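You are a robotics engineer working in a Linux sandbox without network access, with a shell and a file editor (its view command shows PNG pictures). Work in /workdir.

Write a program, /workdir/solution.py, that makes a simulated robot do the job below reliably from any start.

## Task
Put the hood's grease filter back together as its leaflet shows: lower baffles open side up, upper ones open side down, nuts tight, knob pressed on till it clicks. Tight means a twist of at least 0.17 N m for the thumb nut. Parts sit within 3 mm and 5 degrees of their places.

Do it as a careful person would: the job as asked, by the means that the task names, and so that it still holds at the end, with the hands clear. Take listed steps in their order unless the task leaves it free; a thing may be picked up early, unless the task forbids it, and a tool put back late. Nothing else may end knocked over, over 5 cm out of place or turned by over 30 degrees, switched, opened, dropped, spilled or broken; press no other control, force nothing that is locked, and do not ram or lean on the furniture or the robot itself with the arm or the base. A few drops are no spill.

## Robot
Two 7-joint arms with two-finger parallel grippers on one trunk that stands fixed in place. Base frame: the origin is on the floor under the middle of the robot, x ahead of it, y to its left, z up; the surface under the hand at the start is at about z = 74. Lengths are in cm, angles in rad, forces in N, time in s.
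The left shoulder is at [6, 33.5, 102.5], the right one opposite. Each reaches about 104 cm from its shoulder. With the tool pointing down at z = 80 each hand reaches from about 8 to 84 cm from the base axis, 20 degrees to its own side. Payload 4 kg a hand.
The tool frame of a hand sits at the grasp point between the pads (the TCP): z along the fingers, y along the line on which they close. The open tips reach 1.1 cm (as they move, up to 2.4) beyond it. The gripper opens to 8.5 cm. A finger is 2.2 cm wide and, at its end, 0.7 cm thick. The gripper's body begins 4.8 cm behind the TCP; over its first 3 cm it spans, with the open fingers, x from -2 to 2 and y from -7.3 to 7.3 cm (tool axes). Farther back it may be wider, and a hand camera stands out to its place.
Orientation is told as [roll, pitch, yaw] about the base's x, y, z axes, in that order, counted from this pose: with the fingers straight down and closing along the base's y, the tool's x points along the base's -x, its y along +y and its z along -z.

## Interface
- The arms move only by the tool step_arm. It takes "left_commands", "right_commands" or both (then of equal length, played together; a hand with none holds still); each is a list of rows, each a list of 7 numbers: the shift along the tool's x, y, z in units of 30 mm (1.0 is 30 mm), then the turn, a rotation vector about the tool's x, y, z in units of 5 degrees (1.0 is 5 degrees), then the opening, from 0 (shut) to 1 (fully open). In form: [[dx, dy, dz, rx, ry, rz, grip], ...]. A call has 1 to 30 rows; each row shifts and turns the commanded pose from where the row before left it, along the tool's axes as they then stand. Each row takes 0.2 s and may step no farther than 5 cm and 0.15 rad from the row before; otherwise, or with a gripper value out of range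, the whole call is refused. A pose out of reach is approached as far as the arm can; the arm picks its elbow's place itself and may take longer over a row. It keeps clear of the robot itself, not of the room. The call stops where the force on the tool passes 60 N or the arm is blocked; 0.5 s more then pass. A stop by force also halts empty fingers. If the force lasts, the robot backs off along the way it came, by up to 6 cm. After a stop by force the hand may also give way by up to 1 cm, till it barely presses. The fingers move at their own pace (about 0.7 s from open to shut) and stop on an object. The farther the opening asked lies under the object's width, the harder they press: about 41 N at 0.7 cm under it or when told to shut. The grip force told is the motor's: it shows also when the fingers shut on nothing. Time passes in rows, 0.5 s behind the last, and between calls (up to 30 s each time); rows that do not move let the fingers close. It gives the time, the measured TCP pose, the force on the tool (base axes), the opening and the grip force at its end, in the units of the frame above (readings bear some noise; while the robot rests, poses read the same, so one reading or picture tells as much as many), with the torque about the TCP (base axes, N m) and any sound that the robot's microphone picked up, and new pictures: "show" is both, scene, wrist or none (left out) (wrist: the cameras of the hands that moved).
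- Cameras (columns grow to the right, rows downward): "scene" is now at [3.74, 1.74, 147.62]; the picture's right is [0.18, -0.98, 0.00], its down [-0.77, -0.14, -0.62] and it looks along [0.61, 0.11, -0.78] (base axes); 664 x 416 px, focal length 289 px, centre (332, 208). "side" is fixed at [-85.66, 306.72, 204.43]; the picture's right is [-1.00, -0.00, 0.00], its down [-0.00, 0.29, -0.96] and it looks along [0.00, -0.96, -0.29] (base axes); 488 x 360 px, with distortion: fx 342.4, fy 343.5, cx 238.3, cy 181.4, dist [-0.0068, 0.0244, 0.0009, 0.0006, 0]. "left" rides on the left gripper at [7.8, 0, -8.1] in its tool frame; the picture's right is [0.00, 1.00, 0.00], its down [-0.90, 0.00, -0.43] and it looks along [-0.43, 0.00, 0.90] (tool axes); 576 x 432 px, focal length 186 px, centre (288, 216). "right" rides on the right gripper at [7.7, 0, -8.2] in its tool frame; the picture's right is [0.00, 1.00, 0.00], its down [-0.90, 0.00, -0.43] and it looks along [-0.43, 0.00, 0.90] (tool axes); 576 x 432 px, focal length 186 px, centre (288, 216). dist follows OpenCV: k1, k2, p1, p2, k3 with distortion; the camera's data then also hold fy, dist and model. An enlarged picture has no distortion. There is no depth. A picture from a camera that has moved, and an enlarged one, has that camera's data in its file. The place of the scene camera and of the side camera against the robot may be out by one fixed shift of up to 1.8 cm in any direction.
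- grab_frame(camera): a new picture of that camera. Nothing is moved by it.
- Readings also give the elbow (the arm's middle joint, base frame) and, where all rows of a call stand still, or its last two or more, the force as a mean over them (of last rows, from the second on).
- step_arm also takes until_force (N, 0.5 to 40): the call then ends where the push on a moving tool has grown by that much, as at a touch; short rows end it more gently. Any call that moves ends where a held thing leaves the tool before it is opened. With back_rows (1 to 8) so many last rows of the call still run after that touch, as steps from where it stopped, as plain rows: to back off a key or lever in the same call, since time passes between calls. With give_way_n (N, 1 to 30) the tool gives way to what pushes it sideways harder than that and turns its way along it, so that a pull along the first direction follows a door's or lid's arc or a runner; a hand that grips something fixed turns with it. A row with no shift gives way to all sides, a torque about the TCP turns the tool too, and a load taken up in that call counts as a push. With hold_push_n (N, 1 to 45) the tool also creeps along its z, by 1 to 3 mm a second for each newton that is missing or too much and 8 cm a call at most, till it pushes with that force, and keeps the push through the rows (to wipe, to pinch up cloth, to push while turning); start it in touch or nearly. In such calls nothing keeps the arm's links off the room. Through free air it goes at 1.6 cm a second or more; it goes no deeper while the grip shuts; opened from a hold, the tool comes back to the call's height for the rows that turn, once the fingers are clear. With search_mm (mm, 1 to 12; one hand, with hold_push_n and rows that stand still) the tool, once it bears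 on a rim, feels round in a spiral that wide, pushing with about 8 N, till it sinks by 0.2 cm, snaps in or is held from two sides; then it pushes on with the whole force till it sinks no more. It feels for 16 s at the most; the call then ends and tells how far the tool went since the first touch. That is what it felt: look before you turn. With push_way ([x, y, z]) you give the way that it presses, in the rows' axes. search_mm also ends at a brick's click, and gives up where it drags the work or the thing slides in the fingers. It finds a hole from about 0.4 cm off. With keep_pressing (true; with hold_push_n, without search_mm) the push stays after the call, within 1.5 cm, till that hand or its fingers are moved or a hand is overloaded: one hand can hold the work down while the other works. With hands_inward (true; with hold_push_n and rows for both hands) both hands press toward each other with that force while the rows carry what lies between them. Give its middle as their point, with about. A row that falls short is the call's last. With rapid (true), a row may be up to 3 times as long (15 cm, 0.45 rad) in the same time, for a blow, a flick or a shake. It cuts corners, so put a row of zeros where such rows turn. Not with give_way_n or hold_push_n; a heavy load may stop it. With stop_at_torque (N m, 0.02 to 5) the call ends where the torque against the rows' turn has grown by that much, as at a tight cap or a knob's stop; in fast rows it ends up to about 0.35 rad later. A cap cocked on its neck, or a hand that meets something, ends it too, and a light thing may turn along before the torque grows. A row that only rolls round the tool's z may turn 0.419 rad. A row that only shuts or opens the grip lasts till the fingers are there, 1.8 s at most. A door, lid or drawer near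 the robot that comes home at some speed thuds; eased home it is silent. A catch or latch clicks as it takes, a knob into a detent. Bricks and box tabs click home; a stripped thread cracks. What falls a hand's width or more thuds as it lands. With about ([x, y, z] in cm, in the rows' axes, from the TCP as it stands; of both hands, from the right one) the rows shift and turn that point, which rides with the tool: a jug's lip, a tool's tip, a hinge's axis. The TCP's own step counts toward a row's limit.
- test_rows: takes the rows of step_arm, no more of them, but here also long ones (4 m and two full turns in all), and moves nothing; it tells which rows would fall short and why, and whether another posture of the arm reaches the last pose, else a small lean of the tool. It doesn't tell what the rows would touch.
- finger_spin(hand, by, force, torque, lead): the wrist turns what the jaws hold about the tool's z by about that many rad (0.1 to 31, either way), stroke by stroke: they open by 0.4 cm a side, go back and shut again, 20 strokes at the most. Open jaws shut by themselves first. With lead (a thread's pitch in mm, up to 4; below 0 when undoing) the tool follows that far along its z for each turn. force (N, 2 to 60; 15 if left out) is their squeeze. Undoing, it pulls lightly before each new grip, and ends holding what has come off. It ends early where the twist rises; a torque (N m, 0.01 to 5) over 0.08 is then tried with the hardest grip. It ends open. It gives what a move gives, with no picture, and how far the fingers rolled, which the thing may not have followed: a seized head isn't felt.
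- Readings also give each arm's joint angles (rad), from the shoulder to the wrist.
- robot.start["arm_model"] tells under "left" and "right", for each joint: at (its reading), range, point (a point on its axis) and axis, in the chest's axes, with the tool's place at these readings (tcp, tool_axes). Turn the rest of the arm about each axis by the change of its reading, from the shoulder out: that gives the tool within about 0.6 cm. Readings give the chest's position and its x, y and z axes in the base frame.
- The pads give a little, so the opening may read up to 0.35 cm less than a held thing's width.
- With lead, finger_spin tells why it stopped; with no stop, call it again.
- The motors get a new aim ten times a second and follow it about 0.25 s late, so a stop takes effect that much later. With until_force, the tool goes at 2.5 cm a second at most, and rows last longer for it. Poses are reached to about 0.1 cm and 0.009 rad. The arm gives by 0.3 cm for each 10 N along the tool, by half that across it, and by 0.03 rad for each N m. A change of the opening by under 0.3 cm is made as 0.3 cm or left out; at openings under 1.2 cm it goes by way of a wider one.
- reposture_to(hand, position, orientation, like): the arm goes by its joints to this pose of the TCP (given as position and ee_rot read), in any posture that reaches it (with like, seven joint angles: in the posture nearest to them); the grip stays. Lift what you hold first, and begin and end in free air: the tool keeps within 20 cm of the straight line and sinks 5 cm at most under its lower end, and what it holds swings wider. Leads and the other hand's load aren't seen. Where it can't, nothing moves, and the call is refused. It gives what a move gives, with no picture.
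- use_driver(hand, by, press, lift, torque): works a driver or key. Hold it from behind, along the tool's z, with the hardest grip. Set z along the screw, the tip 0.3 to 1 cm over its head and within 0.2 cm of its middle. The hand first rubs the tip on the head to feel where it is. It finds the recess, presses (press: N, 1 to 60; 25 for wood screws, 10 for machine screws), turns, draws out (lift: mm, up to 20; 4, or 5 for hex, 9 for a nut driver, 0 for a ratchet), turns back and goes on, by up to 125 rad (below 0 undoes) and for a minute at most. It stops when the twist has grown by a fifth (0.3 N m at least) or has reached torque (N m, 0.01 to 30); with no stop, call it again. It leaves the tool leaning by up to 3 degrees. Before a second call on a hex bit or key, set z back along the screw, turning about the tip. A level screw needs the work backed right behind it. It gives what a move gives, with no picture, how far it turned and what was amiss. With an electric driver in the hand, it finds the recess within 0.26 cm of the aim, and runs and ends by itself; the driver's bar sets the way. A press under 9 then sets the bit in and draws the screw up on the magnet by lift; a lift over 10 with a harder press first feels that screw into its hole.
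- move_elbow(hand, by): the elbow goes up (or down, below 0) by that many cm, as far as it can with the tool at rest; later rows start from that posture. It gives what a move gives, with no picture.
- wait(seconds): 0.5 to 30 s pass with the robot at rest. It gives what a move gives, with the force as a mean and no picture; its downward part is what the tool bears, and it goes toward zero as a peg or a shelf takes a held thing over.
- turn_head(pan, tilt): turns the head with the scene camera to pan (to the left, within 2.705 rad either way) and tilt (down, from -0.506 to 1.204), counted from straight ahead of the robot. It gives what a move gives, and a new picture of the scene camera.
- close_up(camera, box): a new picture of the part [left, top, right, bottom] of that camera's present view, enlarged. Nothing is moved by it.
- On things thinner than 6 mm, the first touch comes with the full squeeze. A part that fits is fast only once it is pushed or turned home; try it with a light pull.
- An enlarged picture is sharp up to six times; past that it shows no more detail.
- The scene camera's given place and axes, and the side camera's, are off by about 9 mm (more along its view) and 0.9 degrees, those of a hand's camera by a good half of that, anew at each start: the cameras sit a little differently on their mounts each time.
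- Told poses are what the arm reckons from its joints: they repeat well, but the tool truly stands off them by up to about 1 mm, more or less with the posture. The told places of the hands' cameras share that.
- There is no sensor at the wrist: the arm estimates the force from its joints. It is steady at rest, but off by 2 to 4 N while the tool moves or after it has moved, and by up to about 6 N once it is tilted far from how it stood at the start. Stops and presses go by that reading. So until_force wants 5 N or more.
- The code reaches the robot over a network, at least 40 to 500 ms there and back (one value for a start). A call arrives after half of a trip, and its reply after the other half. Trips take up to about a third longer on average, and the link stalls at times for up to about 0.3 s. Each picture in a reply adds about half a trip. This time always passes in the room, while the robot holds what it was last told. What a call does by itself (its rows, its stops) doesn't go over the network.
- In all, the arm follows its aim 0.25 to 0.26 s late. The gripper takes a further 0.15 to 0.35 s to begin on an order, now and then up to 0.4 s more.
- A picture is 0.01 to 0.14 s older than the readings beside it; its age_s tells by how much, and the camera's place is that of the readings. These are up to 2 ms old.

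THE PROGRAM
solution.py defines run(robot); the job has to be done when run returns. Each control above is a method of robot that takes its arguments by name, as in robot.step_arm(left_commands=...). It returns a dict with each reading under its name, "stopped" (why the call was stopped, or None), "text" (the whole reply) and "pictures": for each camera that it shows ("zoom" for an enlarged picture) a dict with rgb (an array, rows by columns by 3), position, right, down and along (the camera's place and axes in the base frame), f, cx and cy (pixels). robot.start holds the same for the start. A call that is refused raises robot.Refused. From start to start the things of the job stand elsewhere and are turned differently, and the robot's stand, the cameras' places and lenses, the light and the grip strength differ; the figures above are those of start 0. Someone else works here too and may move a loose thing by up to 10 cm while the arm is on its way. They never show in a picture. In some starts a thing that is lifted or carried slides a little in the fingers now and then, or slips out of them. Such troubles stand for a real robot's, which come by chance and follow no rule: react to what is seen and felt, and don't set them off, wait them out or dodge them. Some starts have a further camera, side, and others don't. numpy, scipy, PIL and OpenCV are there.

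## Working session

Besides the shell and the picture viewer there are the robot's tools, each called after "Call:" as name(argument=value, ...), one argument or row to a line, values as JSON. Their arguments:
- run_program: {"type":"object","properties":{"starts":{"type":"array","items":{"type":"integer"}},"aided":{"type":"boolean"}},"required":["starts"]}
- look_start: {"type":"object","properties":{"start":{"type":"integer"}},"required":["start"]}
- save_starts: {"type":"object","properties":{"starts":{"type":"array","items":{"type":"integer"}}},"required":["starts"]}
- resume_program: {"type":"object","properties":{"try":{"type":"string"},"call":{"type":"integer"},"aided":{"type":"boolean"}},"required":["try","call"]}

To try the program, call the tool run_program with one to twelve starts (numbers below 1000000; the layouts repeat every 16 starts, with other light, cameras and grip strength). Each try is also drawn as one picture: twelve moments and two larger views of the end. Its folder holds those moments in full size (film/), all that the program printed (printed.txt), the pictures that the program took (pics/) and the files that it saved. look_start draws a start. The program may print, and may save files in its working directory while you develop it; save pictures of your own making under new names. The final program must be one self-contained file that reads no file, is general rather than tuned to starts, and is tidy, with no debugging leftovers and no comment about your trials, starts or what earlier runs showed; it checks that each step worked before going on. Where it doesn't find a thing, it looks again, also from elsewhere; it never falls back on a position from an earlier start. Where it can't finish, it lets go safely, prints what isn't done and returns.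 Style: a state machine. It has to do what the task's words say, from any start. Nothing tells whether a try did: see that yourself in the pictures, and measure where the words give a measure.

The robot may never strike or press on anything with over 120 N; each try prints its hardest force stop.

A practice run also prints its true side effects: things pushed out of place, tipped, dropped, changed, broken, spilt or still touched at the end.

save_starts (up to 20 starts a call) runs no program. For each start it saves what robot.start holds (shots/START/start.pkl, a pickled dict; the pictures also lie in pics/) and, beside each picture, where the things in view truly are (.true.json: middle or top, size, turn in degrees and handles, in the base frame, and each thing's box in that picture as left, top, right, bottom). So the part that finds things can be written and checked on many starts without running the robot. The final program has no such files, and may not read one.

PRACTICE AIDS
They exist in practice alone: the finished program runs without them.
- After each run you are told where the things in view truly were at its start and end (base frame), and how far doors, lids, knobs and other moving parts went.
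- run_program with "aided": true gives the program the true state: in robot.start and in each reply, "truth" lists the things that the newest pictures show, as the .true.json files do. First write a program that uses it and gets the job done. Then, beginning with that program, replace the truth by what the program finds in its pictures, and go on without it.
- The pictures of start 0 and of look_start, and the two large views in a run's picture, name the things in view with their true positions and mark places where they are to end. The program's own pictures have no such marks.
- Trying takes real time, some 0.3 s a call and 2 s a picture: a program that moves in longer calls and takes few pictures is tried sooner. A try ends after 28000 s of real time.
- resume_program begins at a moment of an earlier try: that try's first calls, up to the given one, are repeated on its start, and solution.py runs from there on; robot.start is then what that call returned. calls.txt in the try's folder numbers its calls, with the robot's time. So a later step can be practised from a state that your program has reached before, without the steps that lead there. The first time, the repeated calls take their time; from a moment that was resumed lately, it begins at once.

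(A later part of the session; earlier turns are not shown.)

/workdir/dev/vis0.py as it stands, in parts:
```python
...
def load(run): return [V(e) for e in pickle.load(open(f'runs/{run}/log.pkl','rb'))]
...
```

```bash
cd /workdir && cat dev/geo.py && cat dev/mont.py && cat summ.py && python3 summ.py | head -150
```

```text
import sys; sys.path.insert(0,'dev')
from vis0 import *; from mont import mont
G=dict(H=2.3,B=10.5,A=9.8,L=6.2,zl=0.45,p=4.2,pw=0.5,pa=7.2,pl=0.8,zp=1.9)
names=list(G)
def model(g):
    H,B,A,L,zl,p,pw,pa,pl,zp=g
    E=[];bx=[]
    for s in(-1,1):
        E+=[([-10.1,s*12.8,H],[10.1,s*12.8,H],40),([-10.1,s*B,H],[10.1,s*B,H],40),([s*10.1,-12.8,H],[s*10.1,12.8,H],50),([s*A,-B,H],[s*A,B,H],40),([s*L,-B,zl],[s*L,B,zl],40),
            ([-6.5,s*B,0],[6.5,s*B,0],20),([-10.1,s*12.8,0],[10.1,s*12.8,0],20),([s*10.1,-12.8,0],[s*10.1,12.8,0],20),([s*A,-B,zl],[s*A,B,zl],20),([s*L,-B,zl],[s*A,-B,zl],5),([s*L,B,zl],[s*A,B,zl],5)]
        bx+=[([-10.1,min(s*B,s*12.8),0],[10.1,max(s*B,s*12.8),H]),([min(s*A,s*10.1),-B,0],[max(s*A,s*10.1),B,H]),([min(s*L,s*A),-B,0],[max(s*L,s*A),B,zl])]
        for k in(-1.5,-.5,.5,1.5):
            lo=[s*pa-pl,k*p-pw,zl];hi=[s*pa+pl,k*p+pw,zp];bx.append((lo,hi))
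            for y in(lo[1],hi[1]):
                E+=[([lo[0],y,zp],[hi[0],y,zp],4),([lo[0],y,zl],[hi[0],y,zl],3)]
                for x in(lo[0],hi[0]): E.append(([x,y,zl],[x,y,zp],3))
            for x in(lo[0],hi[0]): E+=[([x,lo[1],zp],[x,hi[1],zp],2),([x,lo[1],zl],[x,hi[1],zl],2)]
    P=[];T=[]
    for a,b,n in E:
        a=np.array(a);b=np.array(b);u=(np.arange(n)+.5)/n
        P.append(a+u[:,None]*(b-a));T.append(np.tile((b-a)/np.linalg.norm(b-a),(n,1)))
    return np.concatenate(P),np.concatenate(T),bx
O=np.array([70.5,1.5,75.2])
vs=[v for v in load('005_start3')]
vs=[v for i,v in enumerate(vs) if v.e['box'] is not None][:-1]
ng=len(G); x=np.r_[list(G.values()),np.zeros(6),0,np.zeros(6*len(vs))]
def setv(x):
    for i,v in enumerate(vs): v.set(x[ng:ng+6]+x[ng+7+6*i:ng+13+6*i],1+x[ng+6])
for it,sig in enumerate([10,7,5,4,3,2,2,1.5,1.5]):
    setv(x); P,T,bx=model(x[:ng]); M=[]
    for v in vs:
        if it<5 and v.f>400: M.append((np.zeros(0,int),np.zeros((0,2)),np.zeros((0,2)),np.zeros(0))); continue
        ok=~hidden(P,v.t-O,bx); uv=v.proj(P+O); t=v.proj(P+O+T*0.01)-uv; t/=np.linalg.norm(t,axis=1)[:,None]; n=np.stack([t[:,1],-t[:,0]],1)
        ok&=(uv>4).all(1)&(uv<[572,428]).all(1); i=np.nonzero(ok)[0]
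        sg=sig*v.f/356
        s,g=profiles(v,uv[i],n[i],int(2.5*sg)+1); off,st=peaks(s,g,sg)
        M.append((i,uv[i]+n[i]*off[:,None],n[i],np.clip(st/8,0,1)*356/v.f))
    def res(x):
        setv(x); P,_,_=model(x[:ng]); r=[((v.proj(P[i]+O)-q)*n).sum(1)*w for v,(i,q,n,w) in zip(vs,M)]
        r=np.concatenate(r); c=sig/3
        r=np.sign(r)*c*np.sqrt(np.log1p((r/c)**2))
        pv=(x[ng+7:].reshape(-1,6)/np.array([.07]*3+[.002]*3)).ravel()
        return np.r_[r,(x[:ng]-list(G.values()))*(100 if it<3 else 1),pv*2,x[ng+6]*(1000 if it<5 else 10)]
    x=least_squares(res,x,max_nfev=6,x_scale='jac').x
    print(sig,dict(zip(names,np.round(x[:ng],3).tolist())),np.round(x[ng:ng+7],4))
print(np.round(x[ng+7:].reshape(-1,6),4))
setv(x); P,T,bx=model(x[:ng]); ims=[]
pickle.dump([(v.R,v.t,v.k) for v in vs],open('dev/geo_cams.pkl','wb'))
for v in vs:
    im=cv2.resize(v.rgb,None,fx=1.5,fy=1.5,interpolation=cv2.INTER_CUBIC)
    for q in v.proj(P[~hidden(P,v.t-O,bx)]+O): cv2.circle(im,tuple(np.round(((q+.5)*1.5-.5)*16).astype(int)),12,(255,0,0),-1,cv2.LINE_AA,4)
    ims.append(im)
mont([ims[i] for i in (0,5,8,9)],'pics/a.png',2)
import sys
from PIL import Image
def mont(fs,out,cols=2,scale=1.0):
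    ims=[Image.open(f).convert('RGB') if isinstance(f,str) else Image.fromarray(f) for f in fs]
    w=max(i.width for i in ims); h=max(i.height for i in ims)
    rows=(len(ims)+cols-1)//cols
    W=Image.new('RGB',(w*cols,h*rows))
    for k,i in enumerate(ims): W.paste(i,((k%cols)*w,(k//cols)*h))
    if scale!=1: W=W.resize((int(W.width*scale),int(W.height*scale)),Image.LANCZOS)
    W.save(out)
if __name__=='__main__':
    mont(sys.argv[4:],sys.argv[1],int(sys.argv[2]),float(sys.argv[3]))
import json,glob,pickle
for s in range(16):
    seen=[]
    for f in sorted(glob.glob(f'shots/{s}/pics/*.true.json')):
        for t in json.load(open(f))['things']:
            k=(t['name'],tuple(t['centre']),t['yaw'],t['tilt'],tuple(t['size']))
            if k not in seen: seen.append(k)
    d=pickle.load(open(f'shots/{s}/start.pkl','rb'))
    print('---',s,d['left_position'],d['right_position'],d['head pan, tilt'],list(d['pictures']),d['chest position'],d['pictures']['left']['f'])
    for k in sorted(seen): print('  ',*k)
--- 0 [42.91, 16.49, 106.53] [42.68, -17.08, 107.12] [0.185, 0.895] ['scene', 'right', 'left', 'side'] [-0.01, -0.0, 102.48] 185.5
   baffle (60.8, 46.6, 75.5) 102.0 17 (3.0, 19.0, 1.2)
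   baffle (70.0, -33.4, 75.8) 90.0 180 (3.0, 19.0, 1.2)
   baffle (70.0, -27.6, 75.8) 90.0 180 (3.0, 19.0, 1.2)
   baffle (70.0, -21.8, 75.8) 90.0 180 (3.0, 19.0, 1.2)
   baffle (70.0, -16.0, 75.8) 90.0 180 (3.0, 19.0, 1.2)
   baffle (70.0, 19.0, 75.8) -90.0 0 (3.0, 19.0, 1.2)
   baffle (70.0, 24.6, 75.8) -90.0 0 (3.0, 19.0, 1.2)
   baffle (70.0, 30.2, 75.8) -90.0 0 (3.0, 19.0, 1.2)
   baffle (72.6, 35.8, 75.8) -94.0 0 (3.0, 19.0, 1.2)
   clamp bar (56.2, -13.5, 75.6) -90.0 0 (25.6, 1.8, 0.9)
   clamp bar (56.2, 16.5, 75.6) -90.0 0 (25.6, 1.8, 0.9)
   filter frame (70.5, 1.5, 77.2) -90.0 0 (25.6, 20.2, 4.0)
   thumb nut (44.2, 0.9, 74.7) 177.0 0 (2.5, 2.5, 1.4)
   thumb nut (44.9, -4.5, 74.7) 25.0 0 (2.5, 2.5, 1.4)
   thumb nut (46.6, -10.4, 75.1) 62.0 57 (2.5, 2.5, 1.4)
   thumb nut (50.8, 15.5, 75.9) -90.0 0 (2.5, 2.5, 1.4)
--- 1 [44.1, 12.96, 108.44] [50.81, -19.29, 105.13] [0.091, 0.92] ['scene', 'right', 'left', 'side'] [-0.0, -0.01, 102.48] 185.5
   baffle (68.6, 41.0, 75.8) -89.0 0 (3.0, 19.0, 1.2)
   baffle (68.7, 29.8, 75.8) -89.0 0 (3.0, 19.0, 1.2)
   baffle (68.7, 35.4, 75.8) -89.0 0 (3.0, 19.0, 1.2)
   baffle (68.8, 24.2, 75.8) -89.0 0 (3.0, 19.0, 1.2)
   baffle (68.9, 18.6, 75.8) -89.0 0 (3.0, 19.0, 1.2)
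   baffle (69.2, -16.4, 75.8) 91.0 180 (3.0, 19.0, 1.2)
   baffle (69.3, -28.0, 75.8) 91.0 180 (3.0, 19.0, 1.2)
   baffle (69.3, -22.2, 75.8) 91.0 180 (3.0, 19.0, 1.2)
   baffle (69.4, -33.8, 75.8) 91.0 180 (3.0, 19.0, 1.2)
   clamp bar (55.1, 15.9, 75.6) -89.0 0 (25.6, 1.8, 0.9)
   clamp bar (55.4, -14.1, 75.6) -89.0 0 (25.6, 1.8, 0.9)
   filter frame (69.5, 1.1, 77.2) -89.0 0 (25.6, 20.2, 4.0)
   thumb nut (41.0, 0.4, 74.7) -8.0 0 (2.5, 2.5, 1.4)
   thumb nut (42.8, 15.4, 74.7) -55.0 0 (2.5, 2.5, 1.4)
   thumb nut (48.8, -15.4, 75.9) 39.0 0 (2.5, 2.5, 1.4)
   thumb nut (49.9, -6.1, 75.9) -89.0 0 (2.5, 2.5, 1.4)
--- 2 [42.29, 18.09, 107.83] [50.49, -20.21, 102.82] [0.234, 0.922] ['scene', 'right', 'left', 'side'] [0.0, 0.01, 102.48] 185.5
   baffle (70.0, -28.4, 75.8) 90.0 180 (3.0, 19.0, 1.2)
   baffle (70.0, -22.6, 75.8) 90.0 180 (3.0, 19.0, 1.2)
   baffle (70.0, -16.8, 75.8) 90.0 180 (3.0, 19.0, 1.2)
   baffle (70.0, -11.0, 75.8) 90.0 180 (3.0, 19.0, 1.2)
   baffle (70.0, 24.0, 75.8) -90.0 0 (3.0, 19.0, 1.2)
   baffle (70.0, 29.6, 75.8) -90.0 0 (3.0, 19.0, 1.2)
   baffle (70.0, 35.2, 75.8) -90.0 0 (3.0, 19.0, 1.2)
   baffle (70.0, 40.8, 75.8) -90.0 0 (3.0, 19.0, 1.2)
   baffle (72.7, 53.1, 74.6) 86.0 0 (3.0, 19.0, 1.2)
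   clamp bar (56.2, -8.5, 75.6) -90.0 0 (25.6, 1.8, 0.9)
   clamp bar (56.2, 21.5, 75.6) -90.0 0 (25.6, 1.8, 0.9)
   filter frame (70.5, 6.5, 77.2) -90.0 0 (25.6, 20.2, 4.0)
   thumb nut (41.0, 15.2, 74.7) -16.0 0 (2.5, 2.5, 1.4)
   thumb nut (45.2, 1.2, 74.7) -13.0 0 (2.5, 2.5, 1.4)
   thumb nut (46.7, -12.4, 75.2) -95.0 65 (2.5, 2.5, 1.4)
   thumb nut (50.8, 13.5, 75.9) -90.0 0 (2.5, 2.5, 1.4)
--- 3 [51.28, 17.95, 102.86] [46.77, -27.7, 103.14] [0.216, 0.934] ['scene', 'right', 'left', 'side'] [-0.0, -0.01, 102.48] 185.5
   baffle (60.6, 44.7, 75.8) 114.0 0 (3.0, 19.0, 1.2)
   baffle (70.0, -33.4, 75.8) 90.0 180 (3.0, 19.0, 1.2)
   baffle (70.0, -27.6, 75.8) 90.0 180 (3.0, 19.0, 1.2)
   baffle (70.0, -21.8, 75.8) 90.0 180 (3.0, 19.0, 1.2)
   baffle (70.0, -16.0, 75.8) 90.0 180 (3.0, 19.0, 1.2)
   baffle (70.0, 19.0, 75.8) -90.0 0 (3.0, 19.0, 1.2)
   baffle (70.0, 24.6, 75.8) -90.0 0 (3.0, 19.0, 1.2)
   baffle (70.0, 30.2, 75.8) -90.0 0 (3.0, 19.0, 1.2)
   baffle (70.0, 35.8, 75.8) -90.0 0 (3.0, 19.0, 1.2)
   clamp bar (56.2, -13.5, 75.6) -90.0 0 (25.6, 1.8, 0.9)
   clamp bar (56.2, 16.5, 75.6) -90.0 0 (25.6, 1.8, 0.9)
   filter frame (70.5, 1.5, 77.2) -90.0 0 (25.6, 20.2, 4.0)
   thumb nut (42.8, -0.1, 74.7) 74.0 0 (2.5, 2.5, 1.4)
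   thumb nut (43.6, -4.8, 74.7) -29.0 0 (2.5, 2.5, 1.4)
   thumb nut (50.8, 8.5, 75.9) -90.0 0 (2.5, 2.5, 1.4)
   thumb nut (52.4, -15.9, 75.9) 78.0 0 (2.5, 2.5, 1.4)
--- 4 [49.0, 23.44, 103.9] [42.76, -16.83, 109.64] [0.14, 0.906] ['scene', 'right', 'left', 'side'] [-0.01, 0.0, 102.48] 185.5
   baffle (70.0, -28.4, 75.8) 90.0 180 (3.0, 19.0, 1.2)
   baffle (70.0, -22.6, 75.8) 90.0 180 (3.0, 19.0, 1.2)
   baffle (70.0, -16.8, 75.8) 90.0 180 (3.0, 19.0, 1.2)
   baffle (70.0, -11.0, 75.8) 90.0 180 (3.0, 19.0, 1.2)
   baffle (70.0, 24.0, 75.8) -90.0 0 (3.0, 19.0, 1.2)
   baffle (70.0, 29.6, 75.8) -90.0 0 (3.0, 19.0, 1.2)
   baffle (70.0, 40.8, 75.8) -90.0 0 (3.0, 19.0, 1.2)
   baffle (70.3, 49.3, 75.8) 71.0 0 (3.0, 19.0, 1.2)
   baffle (72.4, 36.3, 75.8) -89.0 0 (3.0, 19.0, 1.2)
   clamp bar (56.2, -8.5, 75.6) -90.0 0 (25.6, 1.8, 0.9)
   clamp bar (56.2, 21.5, 75.6) -90.0 0 (25.6, 1.8, 0.9)
   filter frame (70.5, 6.5, 77.2) -90.0 0 (25.6, 20.2, 4.0)
   thumb nut (44.0, 6.1, 74.7) 101.0 0 (2.5, 2.5, 1.4)
   thumb nut (45.0, 20.5, 74.7) -121.0 0 (2.5, 2.5, 1.4)
   thumb nut (48.1, -5.0, 75.9) -46.0 0 (2.5, 2.5, 1.4)
   thumb nut (50.8, 20.5, 75.9) -90.0 0 (2.5, 2.5, 1.4)
--- 5 [52.6, 13.56, 100.38] [47.06, -27.27, 105.91] [0.108, 0.908] ['scene', 'right', 'left', 'side'] [0.0, 0.01, 102.48] 185.5
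   baffle (70.0, -33.4, 75.8) 90.0 180 (3.0, 19.0, 1.2)
   baffle (70.0, -27.6, 75.8) 90.0 180 (3.0, 19.0, 1.2)
   baffle (70.0, -21.8, 75.8) 90.0 180 (3.0, 19.0, 1.2)
   baffle (70.0, -16.0, 75.8) 90.0 180 (3.0, 19.0, 1.2)
   baffle (70.0, 19.0, 75.8) -90.0 0 (3.0, 19.0, 1.2)
   baffle (70.0, 24.6, 75.8) -90.0 0 (3.0, 19.0, 1.2)
   baffle (70.0, 30.2, 75.8) -90.0 0 (3.0, 19.0, 1.2)
   baffle (70.0, 35.8, 75.8) -90.0 0 (3.0, 19.0, 1.2)
   baffle (70.4, 43.6, 75.8) 77.0 0 (3.0, 19.0, 1.2)
   clamp bar (56.2, -13.5, 75.6) -90.0 0 (25.6, 1.8, 0.9)
   clamp bar (56.2, 16.5, 75.6) -90.0 0 (25.6, 1.8, 0.9)
   filter frame (70.5, 1.5, 77.2) -90.0 0 (25.6, 20.2, 4.0)
   thumb nut (44.0, 11.5, 74.7) -78.0 0 (2.5, 2.5, 1.4)
   thumb nut (44.3, -2.3, 74.7) -4.0 0 (2.5, 2.5, 1.4)
   thumb nut (50.8, 8.5, 75.9) -90.0 0 (2.5, 2.5, 1.4)
   thumb nut (51.2, -15.2, 75.9) 56.0 0 (2.5, 2.5, 1.4)
--- 6 [43.83, 13.87, 106.58] [48.63, -24.27, 103.48] [0.077, 0.915] ['scene', 'right', 'left', 'side'] [-0.0, -0.0, 102.48] 185.5
   baffle (70.3, 19.2, 75.8) -90.0 0 (3.0, 19.0, 1.2)
   baffle (70.3, 24.8, 75.8) -90.0 0 (3.0, 19.0, 1.2)
   baffle (70.3, 30.4, 75.8) -90.0 0 (3.0, 19.0, 1.2)
   baffle (70.3, 36.0, 75.8) -90.0 0 (3.0, 19.0, 1.2)
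   baffle (70.3, 41.6, 75.8) -90.0 0 (3.0, 19.0, 1.2)
   baffle (70.4, -33.2, 75.8) 90.0 180 (3.0, 19.0, 1.2)
   baffle (70.4, -27.4, 75.8) 90.0 180 (3.0, 19.0, 1.2)
   baffle (70.4, -21.6, 75.8) 90.0 180 (3.0, 19.0, 1.2)
   baffle (70.4, -15.8, 75.8) 90.0 180 (3.0, 19.0, 1.2)
   clamp bar (56.5, 16.7, 75.6) -90.0 0 (25.6, 1.8, 0.9)
   clamp bar (56.6, -13.3, 75.6) -90.0 0 (25.6, 1.8, 0.9)
   filter frame (70.8, 1.7, 77.2) -90.0 0 (25.6, 20.2, 4.0)
   thumb nut (41.6, 8.8, 74.7) -138.0 0 (2.5, 2.5, 1.4)
   thumb nut (44.6, 16.9, 74.7) 76.0 0 (2.5, 2.5, 1.4)
   thumb nut (45.3, -6.2, 74.7) -89.0 0 (2.5, 2.5, 1.4)
   thumb nut (58.0, -33.3, 75.9) 110.0 0 (2.5, 2.5, 1.4)
--- 7 [52.66, 13.09, 99.64] [47.17, -26.96, 106.24] [-0.019, 0.883] ['scene', 'right', 'left', 'side'] [0.0, 0.02, 102.48] 185.5
   baffle (75.0, -38.4, 75.8) 90.0 180 (3.0, 19.0, 1.2)
   baffle (75.0, -32.6, 75.8) 90.0 180 (3.0, 19.0, 1.2)
   baffle (75.0, -26.8, 75.8) 90.0 180 (3.0, 19.0, 1.2)
   baffle (75.0, -21.0, 75.8) 90.0 180 (3.0, 19.0, 1.2)
   baffle (75.0, 14.0, 75.8) -90.0 0 (3.0, 19.0, 1.2)
   baffle (75.0, 19.6, 75.8) -90.0 0 (3.0, 19.0, 1.2)
   baffle (75.0, 25.2, 75.8) -90.0 0 (3.0, 19.0, 1.2)
   baffle (75.0, 30.8, 75.8) -90.0 0 (3.0, 19.0, 1.2)
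   baffle (75.0, 36.4, 75.8) -90.0 0 (3.0, 19.0, 1.2)
   clamp bar (61.2, 11.5, 75.6) -90.0 0 (25.6, 1.8, 0.9)
   clamp bar (62.2, -26.6, 75.6) 95.0 0 (25.6, 1.8, 0.9)
   filter frame (75.5, -3.5, 77.2) -90.0 0 (25.6, 20.2, 4.0)
   thumb nut (46.2, -1.6, 74.7) -155.0 0 (2.5, 2.5, 1.4)
   thumb nut (46.9, -7.7, 74.7) 153.0 0 (2.5, 2.5, 1.4)
   thumb nut (48.7, 5.1, 74.7) 66.0 0 (2.5, 2.5, 1.4)
   thumb nut (53.7, -23.3, 75.9) -85.0 0 (2.5, 2.5, 1.4)
--- 8 [50.98, 18.91, 101.57] [48.14, -25.27, 105.75] [0.051, 0.888] ['scene', 'right', 'left', 'side'] [-0.02, 0.01, 102.48] 185.5
   baffle (73.4, 33.3, 75.8) -89.0 0 (3.0, 19.0, 1.2)
   baffle (73.5, 27.7, 75.8) -89.0 0 (3.0, 19.0, 1.2)
   baffle (73.6, 16.5, 75.8) -89.0 0 (3.0, 19.0, 1.2)
   baffle (73.6, 22.1, 75.8) -89.0 0 (3.0, 19.0, 1.2)
   baffle (74.3, -18.5, 75.8) 91.0 180 (3.0, 19.0, 1.2)
   baffle (74.4, -24.3, 75.8) 91.0 180 (3.0, 19.0, 1.2)
   baffle (74.5, -30.1, 75.8) 91.0 180 (3.0, 19.0, 1.2)
   baffle (74.6, -35.9, 75.8) 91.0 180 (3.0, 19.0, 1.2)
   baffle (76.5, 43.6, 75.6) 84.0 26 (3.0, 19.0, 1.2)
   clamp bar (59.9, 13.8, 75.6) -89.0 0 (25.6, 1.8, 0.9)
   clamp bar (71.1, -43.9, 75.6) -5.0 0 (25.6, 1.8, 0.9)
   filter frame (74.5, -1.0, 77.2) -89.0 0 (25.6, 20.2, 4.0)
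   thumb nut (46.1, 4.3, 74.7) -36.0 0 (2.5, 2.5, 1.4)
```

```bash
cd /workdir && python3 summ.py | tail -n +151; cat solution.py; ls runs/009_start3 runs/009_start3/pics | head -60
```

```text
   thumb nut (46.5, -1.6, 74.7) 2.0 0 (2.5, 2.5, 1.4)
   thumb nut (47.1, 14.9, 74.7) 58.0 0 (2.5, 2.5, 1.4)
   thumb nut (50.3, -17.2, 75.2) 94.0 90 (2.5, 2.5, 1.4)
--- 9 [42.7, 17.01, 105.85] [44.04, -13.18, 108.61] [0.059, 0.883] ['scene', 'right', 'left', 'side'] [0.01, -0.0, 102.48] 185.5
   baffle (68.9, 50.2, 75.8) 88.0 0 (3.0, 19.0, 1.2)
   baffle (75.0, -28.4, 75.8) 90.0 180 (3.0, 19.0, 1.2)
   baffle (75.0, -22.6, 75.8) 90.0 180 (3.0, 19.0, 1.2)
   baffle (75.0, -16.8, 75.8) 90.0 180 (3.0, 19.0, 1.2)
   baffle (75.0, -11.0, 75.8) 90.0 180 (3.0, 19.0, 1.2)
   baffle (75.0, 24.0, 75.8) -90.0 0 (3.0, 19.0, 1.2)
   baffle (75.0, 29.6, 75.8) -90.0 0 (3.0, 19.0, 1.2)
   baffle (75.0, 35.2, 75.8) -90.0 0 (3.0, 19.0, 1.2)
   baffle (75.0, 40.8, 75.8) -90.0 0 (3.0, 19.0, 1.2)
   clamp bar (61.2, -8.5, 75.6) -90.0 0 (25.6, 1.8, 0.9)
   clamp bar (61.2, 21.5, 75.6) -90.0 0 (25.6, 1.8, 0.9)
   filter frame (75.5, 6.5, 77.2) -90.0 0 (25.6, 20.2, 4.0)
   thumb nut (45.9, 12.8, 74.7) -97.0 0 (2.5, 2.5, 1.4)
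   thumb nut (46.3, 1.0, 74.7) 31.0 0 (2.5, 2.5, 1.4)
   thumb nut (47.2, 18.8, 74.7) -54.0 0 (2.5, 2.5, 1.4)
   thumb nut (51.8, -5.6, 75.2) -107.0 72 (2.5, 2.5, 1.4)
--- 10 [51.27, 18.29, 100.59] [47.62, -26.1, 102.98] [0.079, 0.88] ['scene', 'right', 'left', 'side'] [0.0, -0.0, 102.48] 185.5
   baffle (52.8, 26.3, 75.8) -14.0 0 (3.0, 19.0, 1.2)
   baffle (74.2, 34.5, 75.8) -89.0 0 (3.0, 19.0, 1.2)
   baffle (74.2, 40.1, 75.8) -89.0 0 (3.0, 19.0, 1.2)
   baffle (74.3, 28.9, 75.8) -89.0 0 (3.0, 19.0, 1.2)
   baffle (74.4, 23.3, 75.8) -89.0 0 (3.0, 19.0, 1.2)
   baffle (75.0, -23.1, 75.8) 91.0 180 (3.0, 19.0, 1.2)
   baffle (75.0, -17.3, 75.8) 91.0 180 (3.0, 19.0, 1.2)
   baffle (75.1, -28.9, 75.8) 91.0 180 (3.0, 19.0, 1.2)
   baffle (75.2, -34.7, 75.8) 91.0 180 (3.0, 19.0, 1.2)
   clamp bar (60.7, 15.0, 75.6) -89.0 0 (25.6, 1.8, 0.9)
   clamp bar (61.1, -15.0, 75.6) -89.0 0 (25.6, 1.8, 0.9)
   filter frame (75.2, 0.2, 77.2) -89.0 0 (25.6, 20.2, 4.0)
   thumb nut (48.4, 9.2, 74.7) 87.0 0 (2.5, 2.5, 1.4)
   thumb nut (51.2, -12.1, 75.2) -89.0 90 (2.5, 2.5, 1.4)
   thumb nut (55.3, 13.9, 75.9) -89.0 0 (2.5, 2.5, 1.4)
   thumb nut (55.4, 6.9, 75.9) -89.0 0 (2.5, 2.5, 1.4)
--- 11 [50.37, 20.59, 101.54] [42.34, -18.01, 106.46] [-0.089, 0.929] ['scene', 'right', 'left', 'side'] [0.0, -0.01, 102.48] 185.5
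   baffle (70.0, -33.4, 75.8) 90.0 180 (3.0, 19.0, 1.2)
   baffle (70.0, -27.6, 75.8) 90.0 180 (3.0, 19.0, 1.2)
   baffle (70.0, -21.8, 75.8) 90.0 180 (3.0, 19.0, 1.2)
   baffle (70.0, -16.0, 75.8) 90.0 180 (3.0, 19.0, 1.2)
   baffle (70.0, 19.0, 75.8) -90.0 0 (3.0, 19.0, 1.2)
   baffle (70.0, 24.6, 75.8) -90.0 0 (3.0, 19.0, 1.2)
   baffle (70.0, 30.2, 75.8) -90.0 0 (3.0, 19.0, 1.2)
   baffle (70.0, 35.8, 75.8) -90.0 0 (3.0, 19.0, 1.2)
   baffle (72.5, 40.8, 75.8) -86.0 0 (3.0, 19.0, 1.2)
   clamp bar (56.2, 16.5, 75.6) -90.0 0 (25.6, 1.8, 0.9)
   clamp bar (66.3, -40.0, 75.6) -9.0 0 (25.6, 1.8, 0.9)
   filter frame (70.5, 1.5, 77.2) -90.0 0 (25.6, 20.2, 4.0)
   thumb nut (42.9, 16.8, 74.7) 114.0 0 (2.5, 2.5, 1.4)
   thumb nut (44.3, -4.6, 74.7) 62.0 0 (2.5, 2.5, 1.4)
   thumb nut (44.5, 0.6, 74.7) -136.0 0 (2.5, 2.5, 1.4)
   thumb nut (50.8, -14.7, 75.9) -73.0 0 (2.5, 2.5, 1.4)
--- 12 [50.93, 18.9, 100.45] [50.35, -20.48, 104.08] [0.023, 0.922] ['scene', 'right', 'left', 'side'] [-0.01, -0.01, 102.48] 185.5
   baffle (69.5, 47.0, 75.4) 98.0 17 (3.0, 19.0, 1.2)
   baffle (70.0, -33.4, 75.8) 90.0 180 (3.0, 19.0, 1.2)
   baffle (70.0, -27.6, 75.8) 90.0 180 (3.0, 19.0, 1.2)
   baffle (70.0, -21.8, 75.8) 90.0 180 (3.0, 19.0, 1.2)
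   baffle (70.0, -16.0, 75.8) 90.0 180 (3.0, 19.0, 1.2)
   baffle (70.0, 19.0, 75.8) -90.0 0 (3.0, 19.0, 1.2)
   baffle (70.0, 24.6, 75.8) -90.0 0 (3.0, 19.0, 1.2)
   baffle (70.0, 30.2, 75.8) -90.0 0 (3.0, 19.0, 1.2)
   baffle (70.0, 35.8, 75.8) -90.0 0 (3.0, 19.0, 1.2)
   clamp bar (56.2, -13.5, 75.6) -90.0 0 (25.6, 1.8, 0.9)
   clamp bar (56.2, 16.5, 75.6) -90.0 0 (25.6, 1.8, 0.9)
   filter frame (70.5, 1.5, 77.2) -90.0 0 (25.6, 20.2, 4.0)
   thumb nut (41.0, -6.1, 74.7) -12.0 0 (2.5, 2.5, 1.4)
   thumb nut (42.9, 0.8, 74.7) 108.0 0 (2.5, 2.5, 1.4)
   thumb nut (44.3, 8.7, 74.7) 133.0 0 (2.5, 2.5, 1.4)
   thumb nut (48.7, -10.0, 75.9) 124.0 0 (2.5, 2.5, 1.4)
--- 13 [50.77, 19.22, 100.82] [42.46, -17.67, 109.68] [-0.04, 0.92] ['scene', 'right', 'left', 'side'] [-0.0, 0.01, 102.48] 185.5
   baffle (70.1, -32.9, 75.8) 90.0 180 (3.0, 19.0, 1.2)
   baffle (70.2, -27.1, 75.8) 90.0 180 (3.0, 19.0, 1.2)
   baffle (70.2, -21.3, 75.8) 90.0 180 (3.0, 19.0, 1.2)
   baffle (70.2, -15.5, 75.8) 90.0 180 (3.0, 19.0, 1.2)
   baffle (70.3, 19.5, 75.8) -90.0 0 (3.0, 19.0, 1.2)
   baffle (70.3, 25.1, 75.8) -90.0 0 (3.0, 19.0, 1.2)
   baffle (70.3, 30.7, 75.8) -90.0 0 (3.0, 19.0, 1.2)
   baffle (70.4, 36.3, 75.8) -90.0 0 (3.0, 19.0, 1.2)
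   baffle (70.4, 41.9, 75.8) -90.0 0 (3.0, 19.0, 1.2)
   clamp bar (56.4, -12.9, 75.6) -90.0 0 (25.6, 1.8, 0.9)
   clamp bar (56.5, 17.1, 75.6) -90.0 0 (25.6, 1.8, 0.9)
   filter frame (70.7, 2.0, 77.2) -90.0 0 (25.6, 20.2, 4.0)
   thumb nut (41.5, -3.4, 74.7) 121.0 0 (2.5, 2.5, 1.4)
   thumb nut (43.0, 6.5, 74.7) -17.0 0 (2.5, 2.5, 1.4)
   thumb nut (43.0, 16.7, 74.7) 26.0 0 (2.5, 2.5, 1.4)
   thumb nut (49.7, -10.9, 75.9) 54.0 0 (2.5, 2.5, 1.4)
--- 14 [50.83, 19.11, 101.47] [51.17, -30.66, 100.39] [0.332, 0.853] ['scene', 'right', 'left', 'side'] [-0.01, -0.0, 102.48] 185.5
   baffle (70.0, -33.4, 75.8) 90.0 180 (3.0, 19.0, 1.2)
   baffle (70.0, -27.6, 75.8) 90.0 180 (3.0, 19.0, 1.2)
   baffle (70.0, -21.8, 75.8) 90.0 180 (3.0, 19.0, 1.2)
   baffle (70.0, -16.0, 75.8) 90.0 180 (3.0, 19.0, 1.2)
   baffle (70.0, 19.0, 75.8) -90.0 0 (3.0, 19.0, 1.2)
   baffle (70.0, 24.6, 75.8) -90.0 0 (3.0, 19.0, 1.2)
   baffle (70.0, 30.2, 75.8) -90.0 0 (3.0, 19.0, 1.2)
   baffle (70.0, 35.8, 75.8) -90.0 0 (3.0, 19.0, 1.2)
   baffle (70.0, 46.4, 75.6) 118.0 11 (3.0, 19.0, 1.2)
   clamp bar (56.2, -13.5, 75.6) -90.0 0 (25.6, 1.8, 0.9)
   clamp bar (56.2, 16.5, 75.6) -90.0 0 (25.6, 1.8, 0.9)
   filter frame (70.5, 1.5, 77.2) -90.0 0 (25.6, 20.2, 4.0)
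   thumb nut (41.8, -3.2, 74.7) 164.0 0 (2.5, 2.5, 1.4)
   thumb nut (43.0, 5.3, 74.7) 45.0 0 (2.5, 2.5, 1.4)
   thumb nut (43.8, 10.6, 74.7) 4.0 0 (2.5, 2.5, 1.4)
   thumb nut (46.5, -13.1, 75.1) 63.0 54 (2.5, 2.5, 1.4)
--- 15 [42.0, 18.77, 108.27] [43.29, -15.5, 109.6] [0.22, 0.962] ['scene', 'right', 'left', 'side'] [0.02, -0.01, 102.48] 185.5
   baffle (70.0, -33.4, 75.8) 90.0 180 (3.0, 19.0, 1.2)
   baffle (70.0, -27.6, 75.8) 90.0 180 (3.0, 19.0, 1.2)
   baffle (70.0, -21.8, 75.8) 90.0 180 (3.0, 19.0, 1.2)
   baffle (70.0, -16.0, 75.8) 90.0 180 (3.0, 19.0, 1.2)
   baffle (70.0, 19.0, 75.8) -90.0 0 (3.0, 19.0, 1.2)
   baffle (70.0, 24.6, 75.8) -90.0 0 (3.0, 19.0, 1.2)
   baffle (70.0, 30.2, 75.8) -90.0 0 (3.0, 19.0, 1.2)
   baffle (70.0, 35.8, 75.8) -90.0 0 (3.0, 19.0, 1.2)
   baffle (70.0, 41.4, 75.8) -90.0 0 (3.0, 19.0, 1.2)
   clamp bar (56.2, -13.5, 75.6) -90.0 0 (25.6, 1.8, 0.9)
   clamp bar (56.2, 16.5, 75.6) -90.0 0 (25.6, 1.8, 0.9)
   filter frame (70.5, 1.5, 77.2) -90.0 0 (25.6, 20.2, 4.0)
   thumb nut (41.7, 12.7, 74.7) -64.0 0 (2.5, 2.5, 1.4)
   thumb nut (45.5, 4.5, 74.7) -177.0 0 (2.5, 2.5, 1.4)
   thumb nut (46.3, -13.9, 75.3) 94.0 90 (2.5, 2.5, 1.4)
   thumb nut (50.8, -5.5, 75.9) -90.0 0 (2.5, 2.5, 1.4)
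import numpy as np, pickle
from scipy.spatial.transform import Rotation as Rot
R0=np.diag([-1.,1,-1])
def rv(w): return Rot.from_rotvec(w).as_matrix()
def rpy(r=0,p=0,y=0): return Rot.from_euler('xyz',[r,p,y]).as_matrix()@R0
def ori(th,lean=0): return rv([0,0,th])@rv([0,-lean,0])@rpy(0,0,np.pi)
def pose(rep,h): return np.array(rep[h+'_position']),rpy(*rep[h+'_ee_rot'])
class Bot:
    def __init__(s,robot):
        s.r=robot; s.last=robot.start; s.g={h:robot.start[h+'_gripper_width']/8.53 for h in('left','right')}; s.log=[]
        s.cmd={h:pose(s.last,h) for h in s.g}
    def sync(s,h): s.cmd[h]=pose(s.last,h)
    def show(s,h,tag=''):
        L=s.last; q,Q=pose(L,h); p,R=s.cmd[h]
        print(tag,h,'at',q,'err',np.round(q-p,2),np.round(Rot.from_matrix(Q@R.T).as_rotvec(),3),'F',L[h+'_contact_force'],'T',L[h+'_wrist_torque'],'w',L[h+'_gripper_width'],L[h+'_grip_force'],'t',L['clock'],L['stopped'])
        for l in L['text'].split('\n'):
            if not l.startswith(('left_','right_','chest','head','clock','left joints','right joints')): print('      |',l)
    def go(s,h,p1,R1=None,w=None,step=4.0,turn=0.12,n=None,**k):
        if w is not None: s.g[h]=w/8.53
        p,R=s.cmd[h]; p1=np.array(p1,float); R1=R if R1 is None else R1
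        v=Rot.from_matrix(R.T@R1).as_rotvec()
        if n is None: n=int(max(1,np.ceil(np.linalg.norm(p1-p)/step),np.ceil(np.linalg.norm(v)/turn)))
        rows=[[*map(float,(R@rv(v*i/n)).T@(p1-p)/n/3),*map(float,np.degrees(v/n)/5),min(1.,s.g[h])] for i in range(n)]
        for i in range(0,len(rows),30):
            s.last=s.r.step_arm(**{h+'_commands':rows[i:i+30]},**k)
            if s.last['stopped']: break
        s.cmd[h]=(p1,R1); s.show(h,'go')
        if s.last['stopped'] or 'hold_push_n' in k: s.sync(h)
    def tip(s,h,P,R=None,**k):
        R=s.cmd[h][1] if R is None else R
        s.go(h,np.array(P)-2.4*R[:,2],R,**k)
    def grip(s,h,w): s.go(h,s.cmd[h][0],w=w)
    def snap(s,h,box=None,tag=''):
        r=s.r.grab_frame(camera=h) if box is None else s.r.close_up(camera=h,box=[int(b) for b in box])
        pic=r['pictures'][h if box is None else 'zoom']
        s.log.append(dict(tag=tag,hand=h,box=box,pic=pic,last={k:v for k,v in s.last.items() if k not in('pictures',)}))
        s.save(); return pic
    def save(s): pickle.dump(s.log,open('log.pkl','wb'))
def run(robot):
    b=Bot(robot); L='left'; Rr='right'; pi=np.pi
    b.g[L]=1.5/8.53
    for i in range(3):
        b.last=robot.finger_spin(hand=L,by=31,force=15,torque=0.22,lead=1.25); b.show(L,'spin'); b.sync(L); b.g[L]=b.last['left_gripper_width']/8.53
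        print(b.last['left_joint angles'])
        b.snap(L,[216,200,360,308])
        if b.last['stopped']: break
    p=b.cmd[L][0]
    b.go(L,p+[0,0,6]); b.snap(L,[216,160,360,268]); b.tip(L,[55,25,90]);
    b.tip(Rr,[41.56,12.2,83],ori(pi/2),w=4)
    b.tip(Rr,[41.56,12.2,75.2],step=1.5,until_force=8)
    b.grip(Rr,1.2); b.snap(Rr,[216,200,360,308])
    b.tip(Rr,[41.56,12.2,83]); b.tip(Rr,[70.4,-10.0,83],ori(pi/2)); b.tip(Rr,[70.4,-10.0,80]); b.snap(Rr,[216,200,360,308])
    b.tip(Rr,[70.4,-10.0,78.2],step=0.15,until_force=6); b.snap(Rr,[216,200,360,308])
    b.last=robot.step_arm(right_commands=[[0,0,0,0,0,0,b.g[Rr]]]*5,hold_push_n=12,search_mm=3); b.show(Rr,'search'); b.sync(Rr)
    b.snap(Rr,[216,200,360,308])
    b.last=robot.step_arm(right_commands=[[0,0,0,0,0,0,b.g[Rr]]]*10,hold_push_n=30); b.show(Rr,'push'); b.sync(Rr)
    b.snap(Rr,[216,200,360,308])
    b.grip(Rr,3.5); b.tip(Rr,[70.5,-10.1,84]); b.snap(Rr,[216,160,360,268])
runs/009_start3:
calls.txt
film
film.png
log.pkl
pics
printed.txt
solution.py

runs/009_start3/pics:
044_zoom.json
044_zoom.png
047_zoom.json
047_zoom.png
050_zoom.json
050_zoom.png
053_zoom.json
053_zoom.png
055_zoom.json
055_zoom.png
060_zoom.json
060_zoom.png
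065_zoom.json
065_zoom.png
067_zoom.json
067_zoom.png
070_zoom.json
070_zoom.png
072_zoom.json
072_zoom.png
075_zoom.json
075_zoom.png
```

```bash
cd /workdir && python3 dev/mont.py pics/a.png 2 1.1 start0/pics/000_scene.png start0/pics/000_side.png start0/pics/000_left.png start0/pics/000_right.png; python3 - <<'E'
import json
print(json.dumps(json.load(open('shots/0/pics/000_scene.true.json')))[:1500])
E
ls shots/0/pics
```

```text
{"time_s": 0.0, "things": [{"name": "filter frame", "centre": [70.5, 1.5, 77.2], "size": [25.6, 20.2, 4.0], "yaw": -90.0, "tilt": 0, "foot_top_z": [75.2, 79.2], "box": [324, 154, 408, 214]}, {"name": "baffle", "centre": [70.0, 19.0, 75.8], "size": [3.0, 19.0, 1.2], "yaw": -90.0, "tilt": 0, "foot_top_z": [75.2, 76.4], "box": [305, 161, 325, 201]}, {"name": "baffle", "centre": [70.0, 24.6, 75.8], "size": [3.0, 19.0, 1.2], "yaw": -90.0, "tilt": 0, "foot_top_z": [75.2, 76.4], "box": [288, 157, 310, 199]}, {"name": "baffle", "centre": [70.0, 30.2, 75.8], "size": [3.0, 19.0, 1.2], "yaw": -90.0, "tilt": 0, "foot_top_z": [75.2, 76.4], "box": [271, 155, 295, 197]}, {"name": "baffle", "centre": [72.6, 35.8, 75.8], "size": [3.0, 19.0, 1.2], "yaw": -94.0, "tilt": 0, "foot_top_z": [75.2, 76.4], "box": [255, 166, 276, 188]}, {"name": "baffle", "centre": [60.8, 46.6, 75.5], "size": [3.0, 19.0, 1.2], "yaw": 102.0, "tilt": 17, "foot_top_z": [74.0, 77.0], "box": [216, 167, 239, 212]}, {"name": "baffle", "centre": [70.0, -16.0, 75.8], "size": [3.0, 19.0, 1.2], "yaw": 90.0, "tilt": 180, "foot_top_z": [75.2, 76.4], "box": [416, 170, 427, 217]}, {"name": "baffle", "centre": [70.0, -21.8, 75.8], "size": [3.0, 19.0, 1.2], "yaw": 90.0, "tilt": 180, "foot_top_z": [75.2, 76.4], "box": [433, 172, 447, 220]}, {"name": "baffle", "centre": [70.0, -27.6, 75.8], "size": [3.0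, 19.0, 1.2], "yaw": 90.0, "tilt": 180, "foot_top_z": [75.2, 76.4], "box": [451, 175, 467, 222]}, {"name": "baffle", "centre": [70.0, -3
000_left.json
000_left.png
000_left.true.json
000_right.json
000_right.png
000_right.true.json
000_scene.json
000_scene.png
000_scene.true.json
000_side.json
000_side.png
000_side.true.json
```

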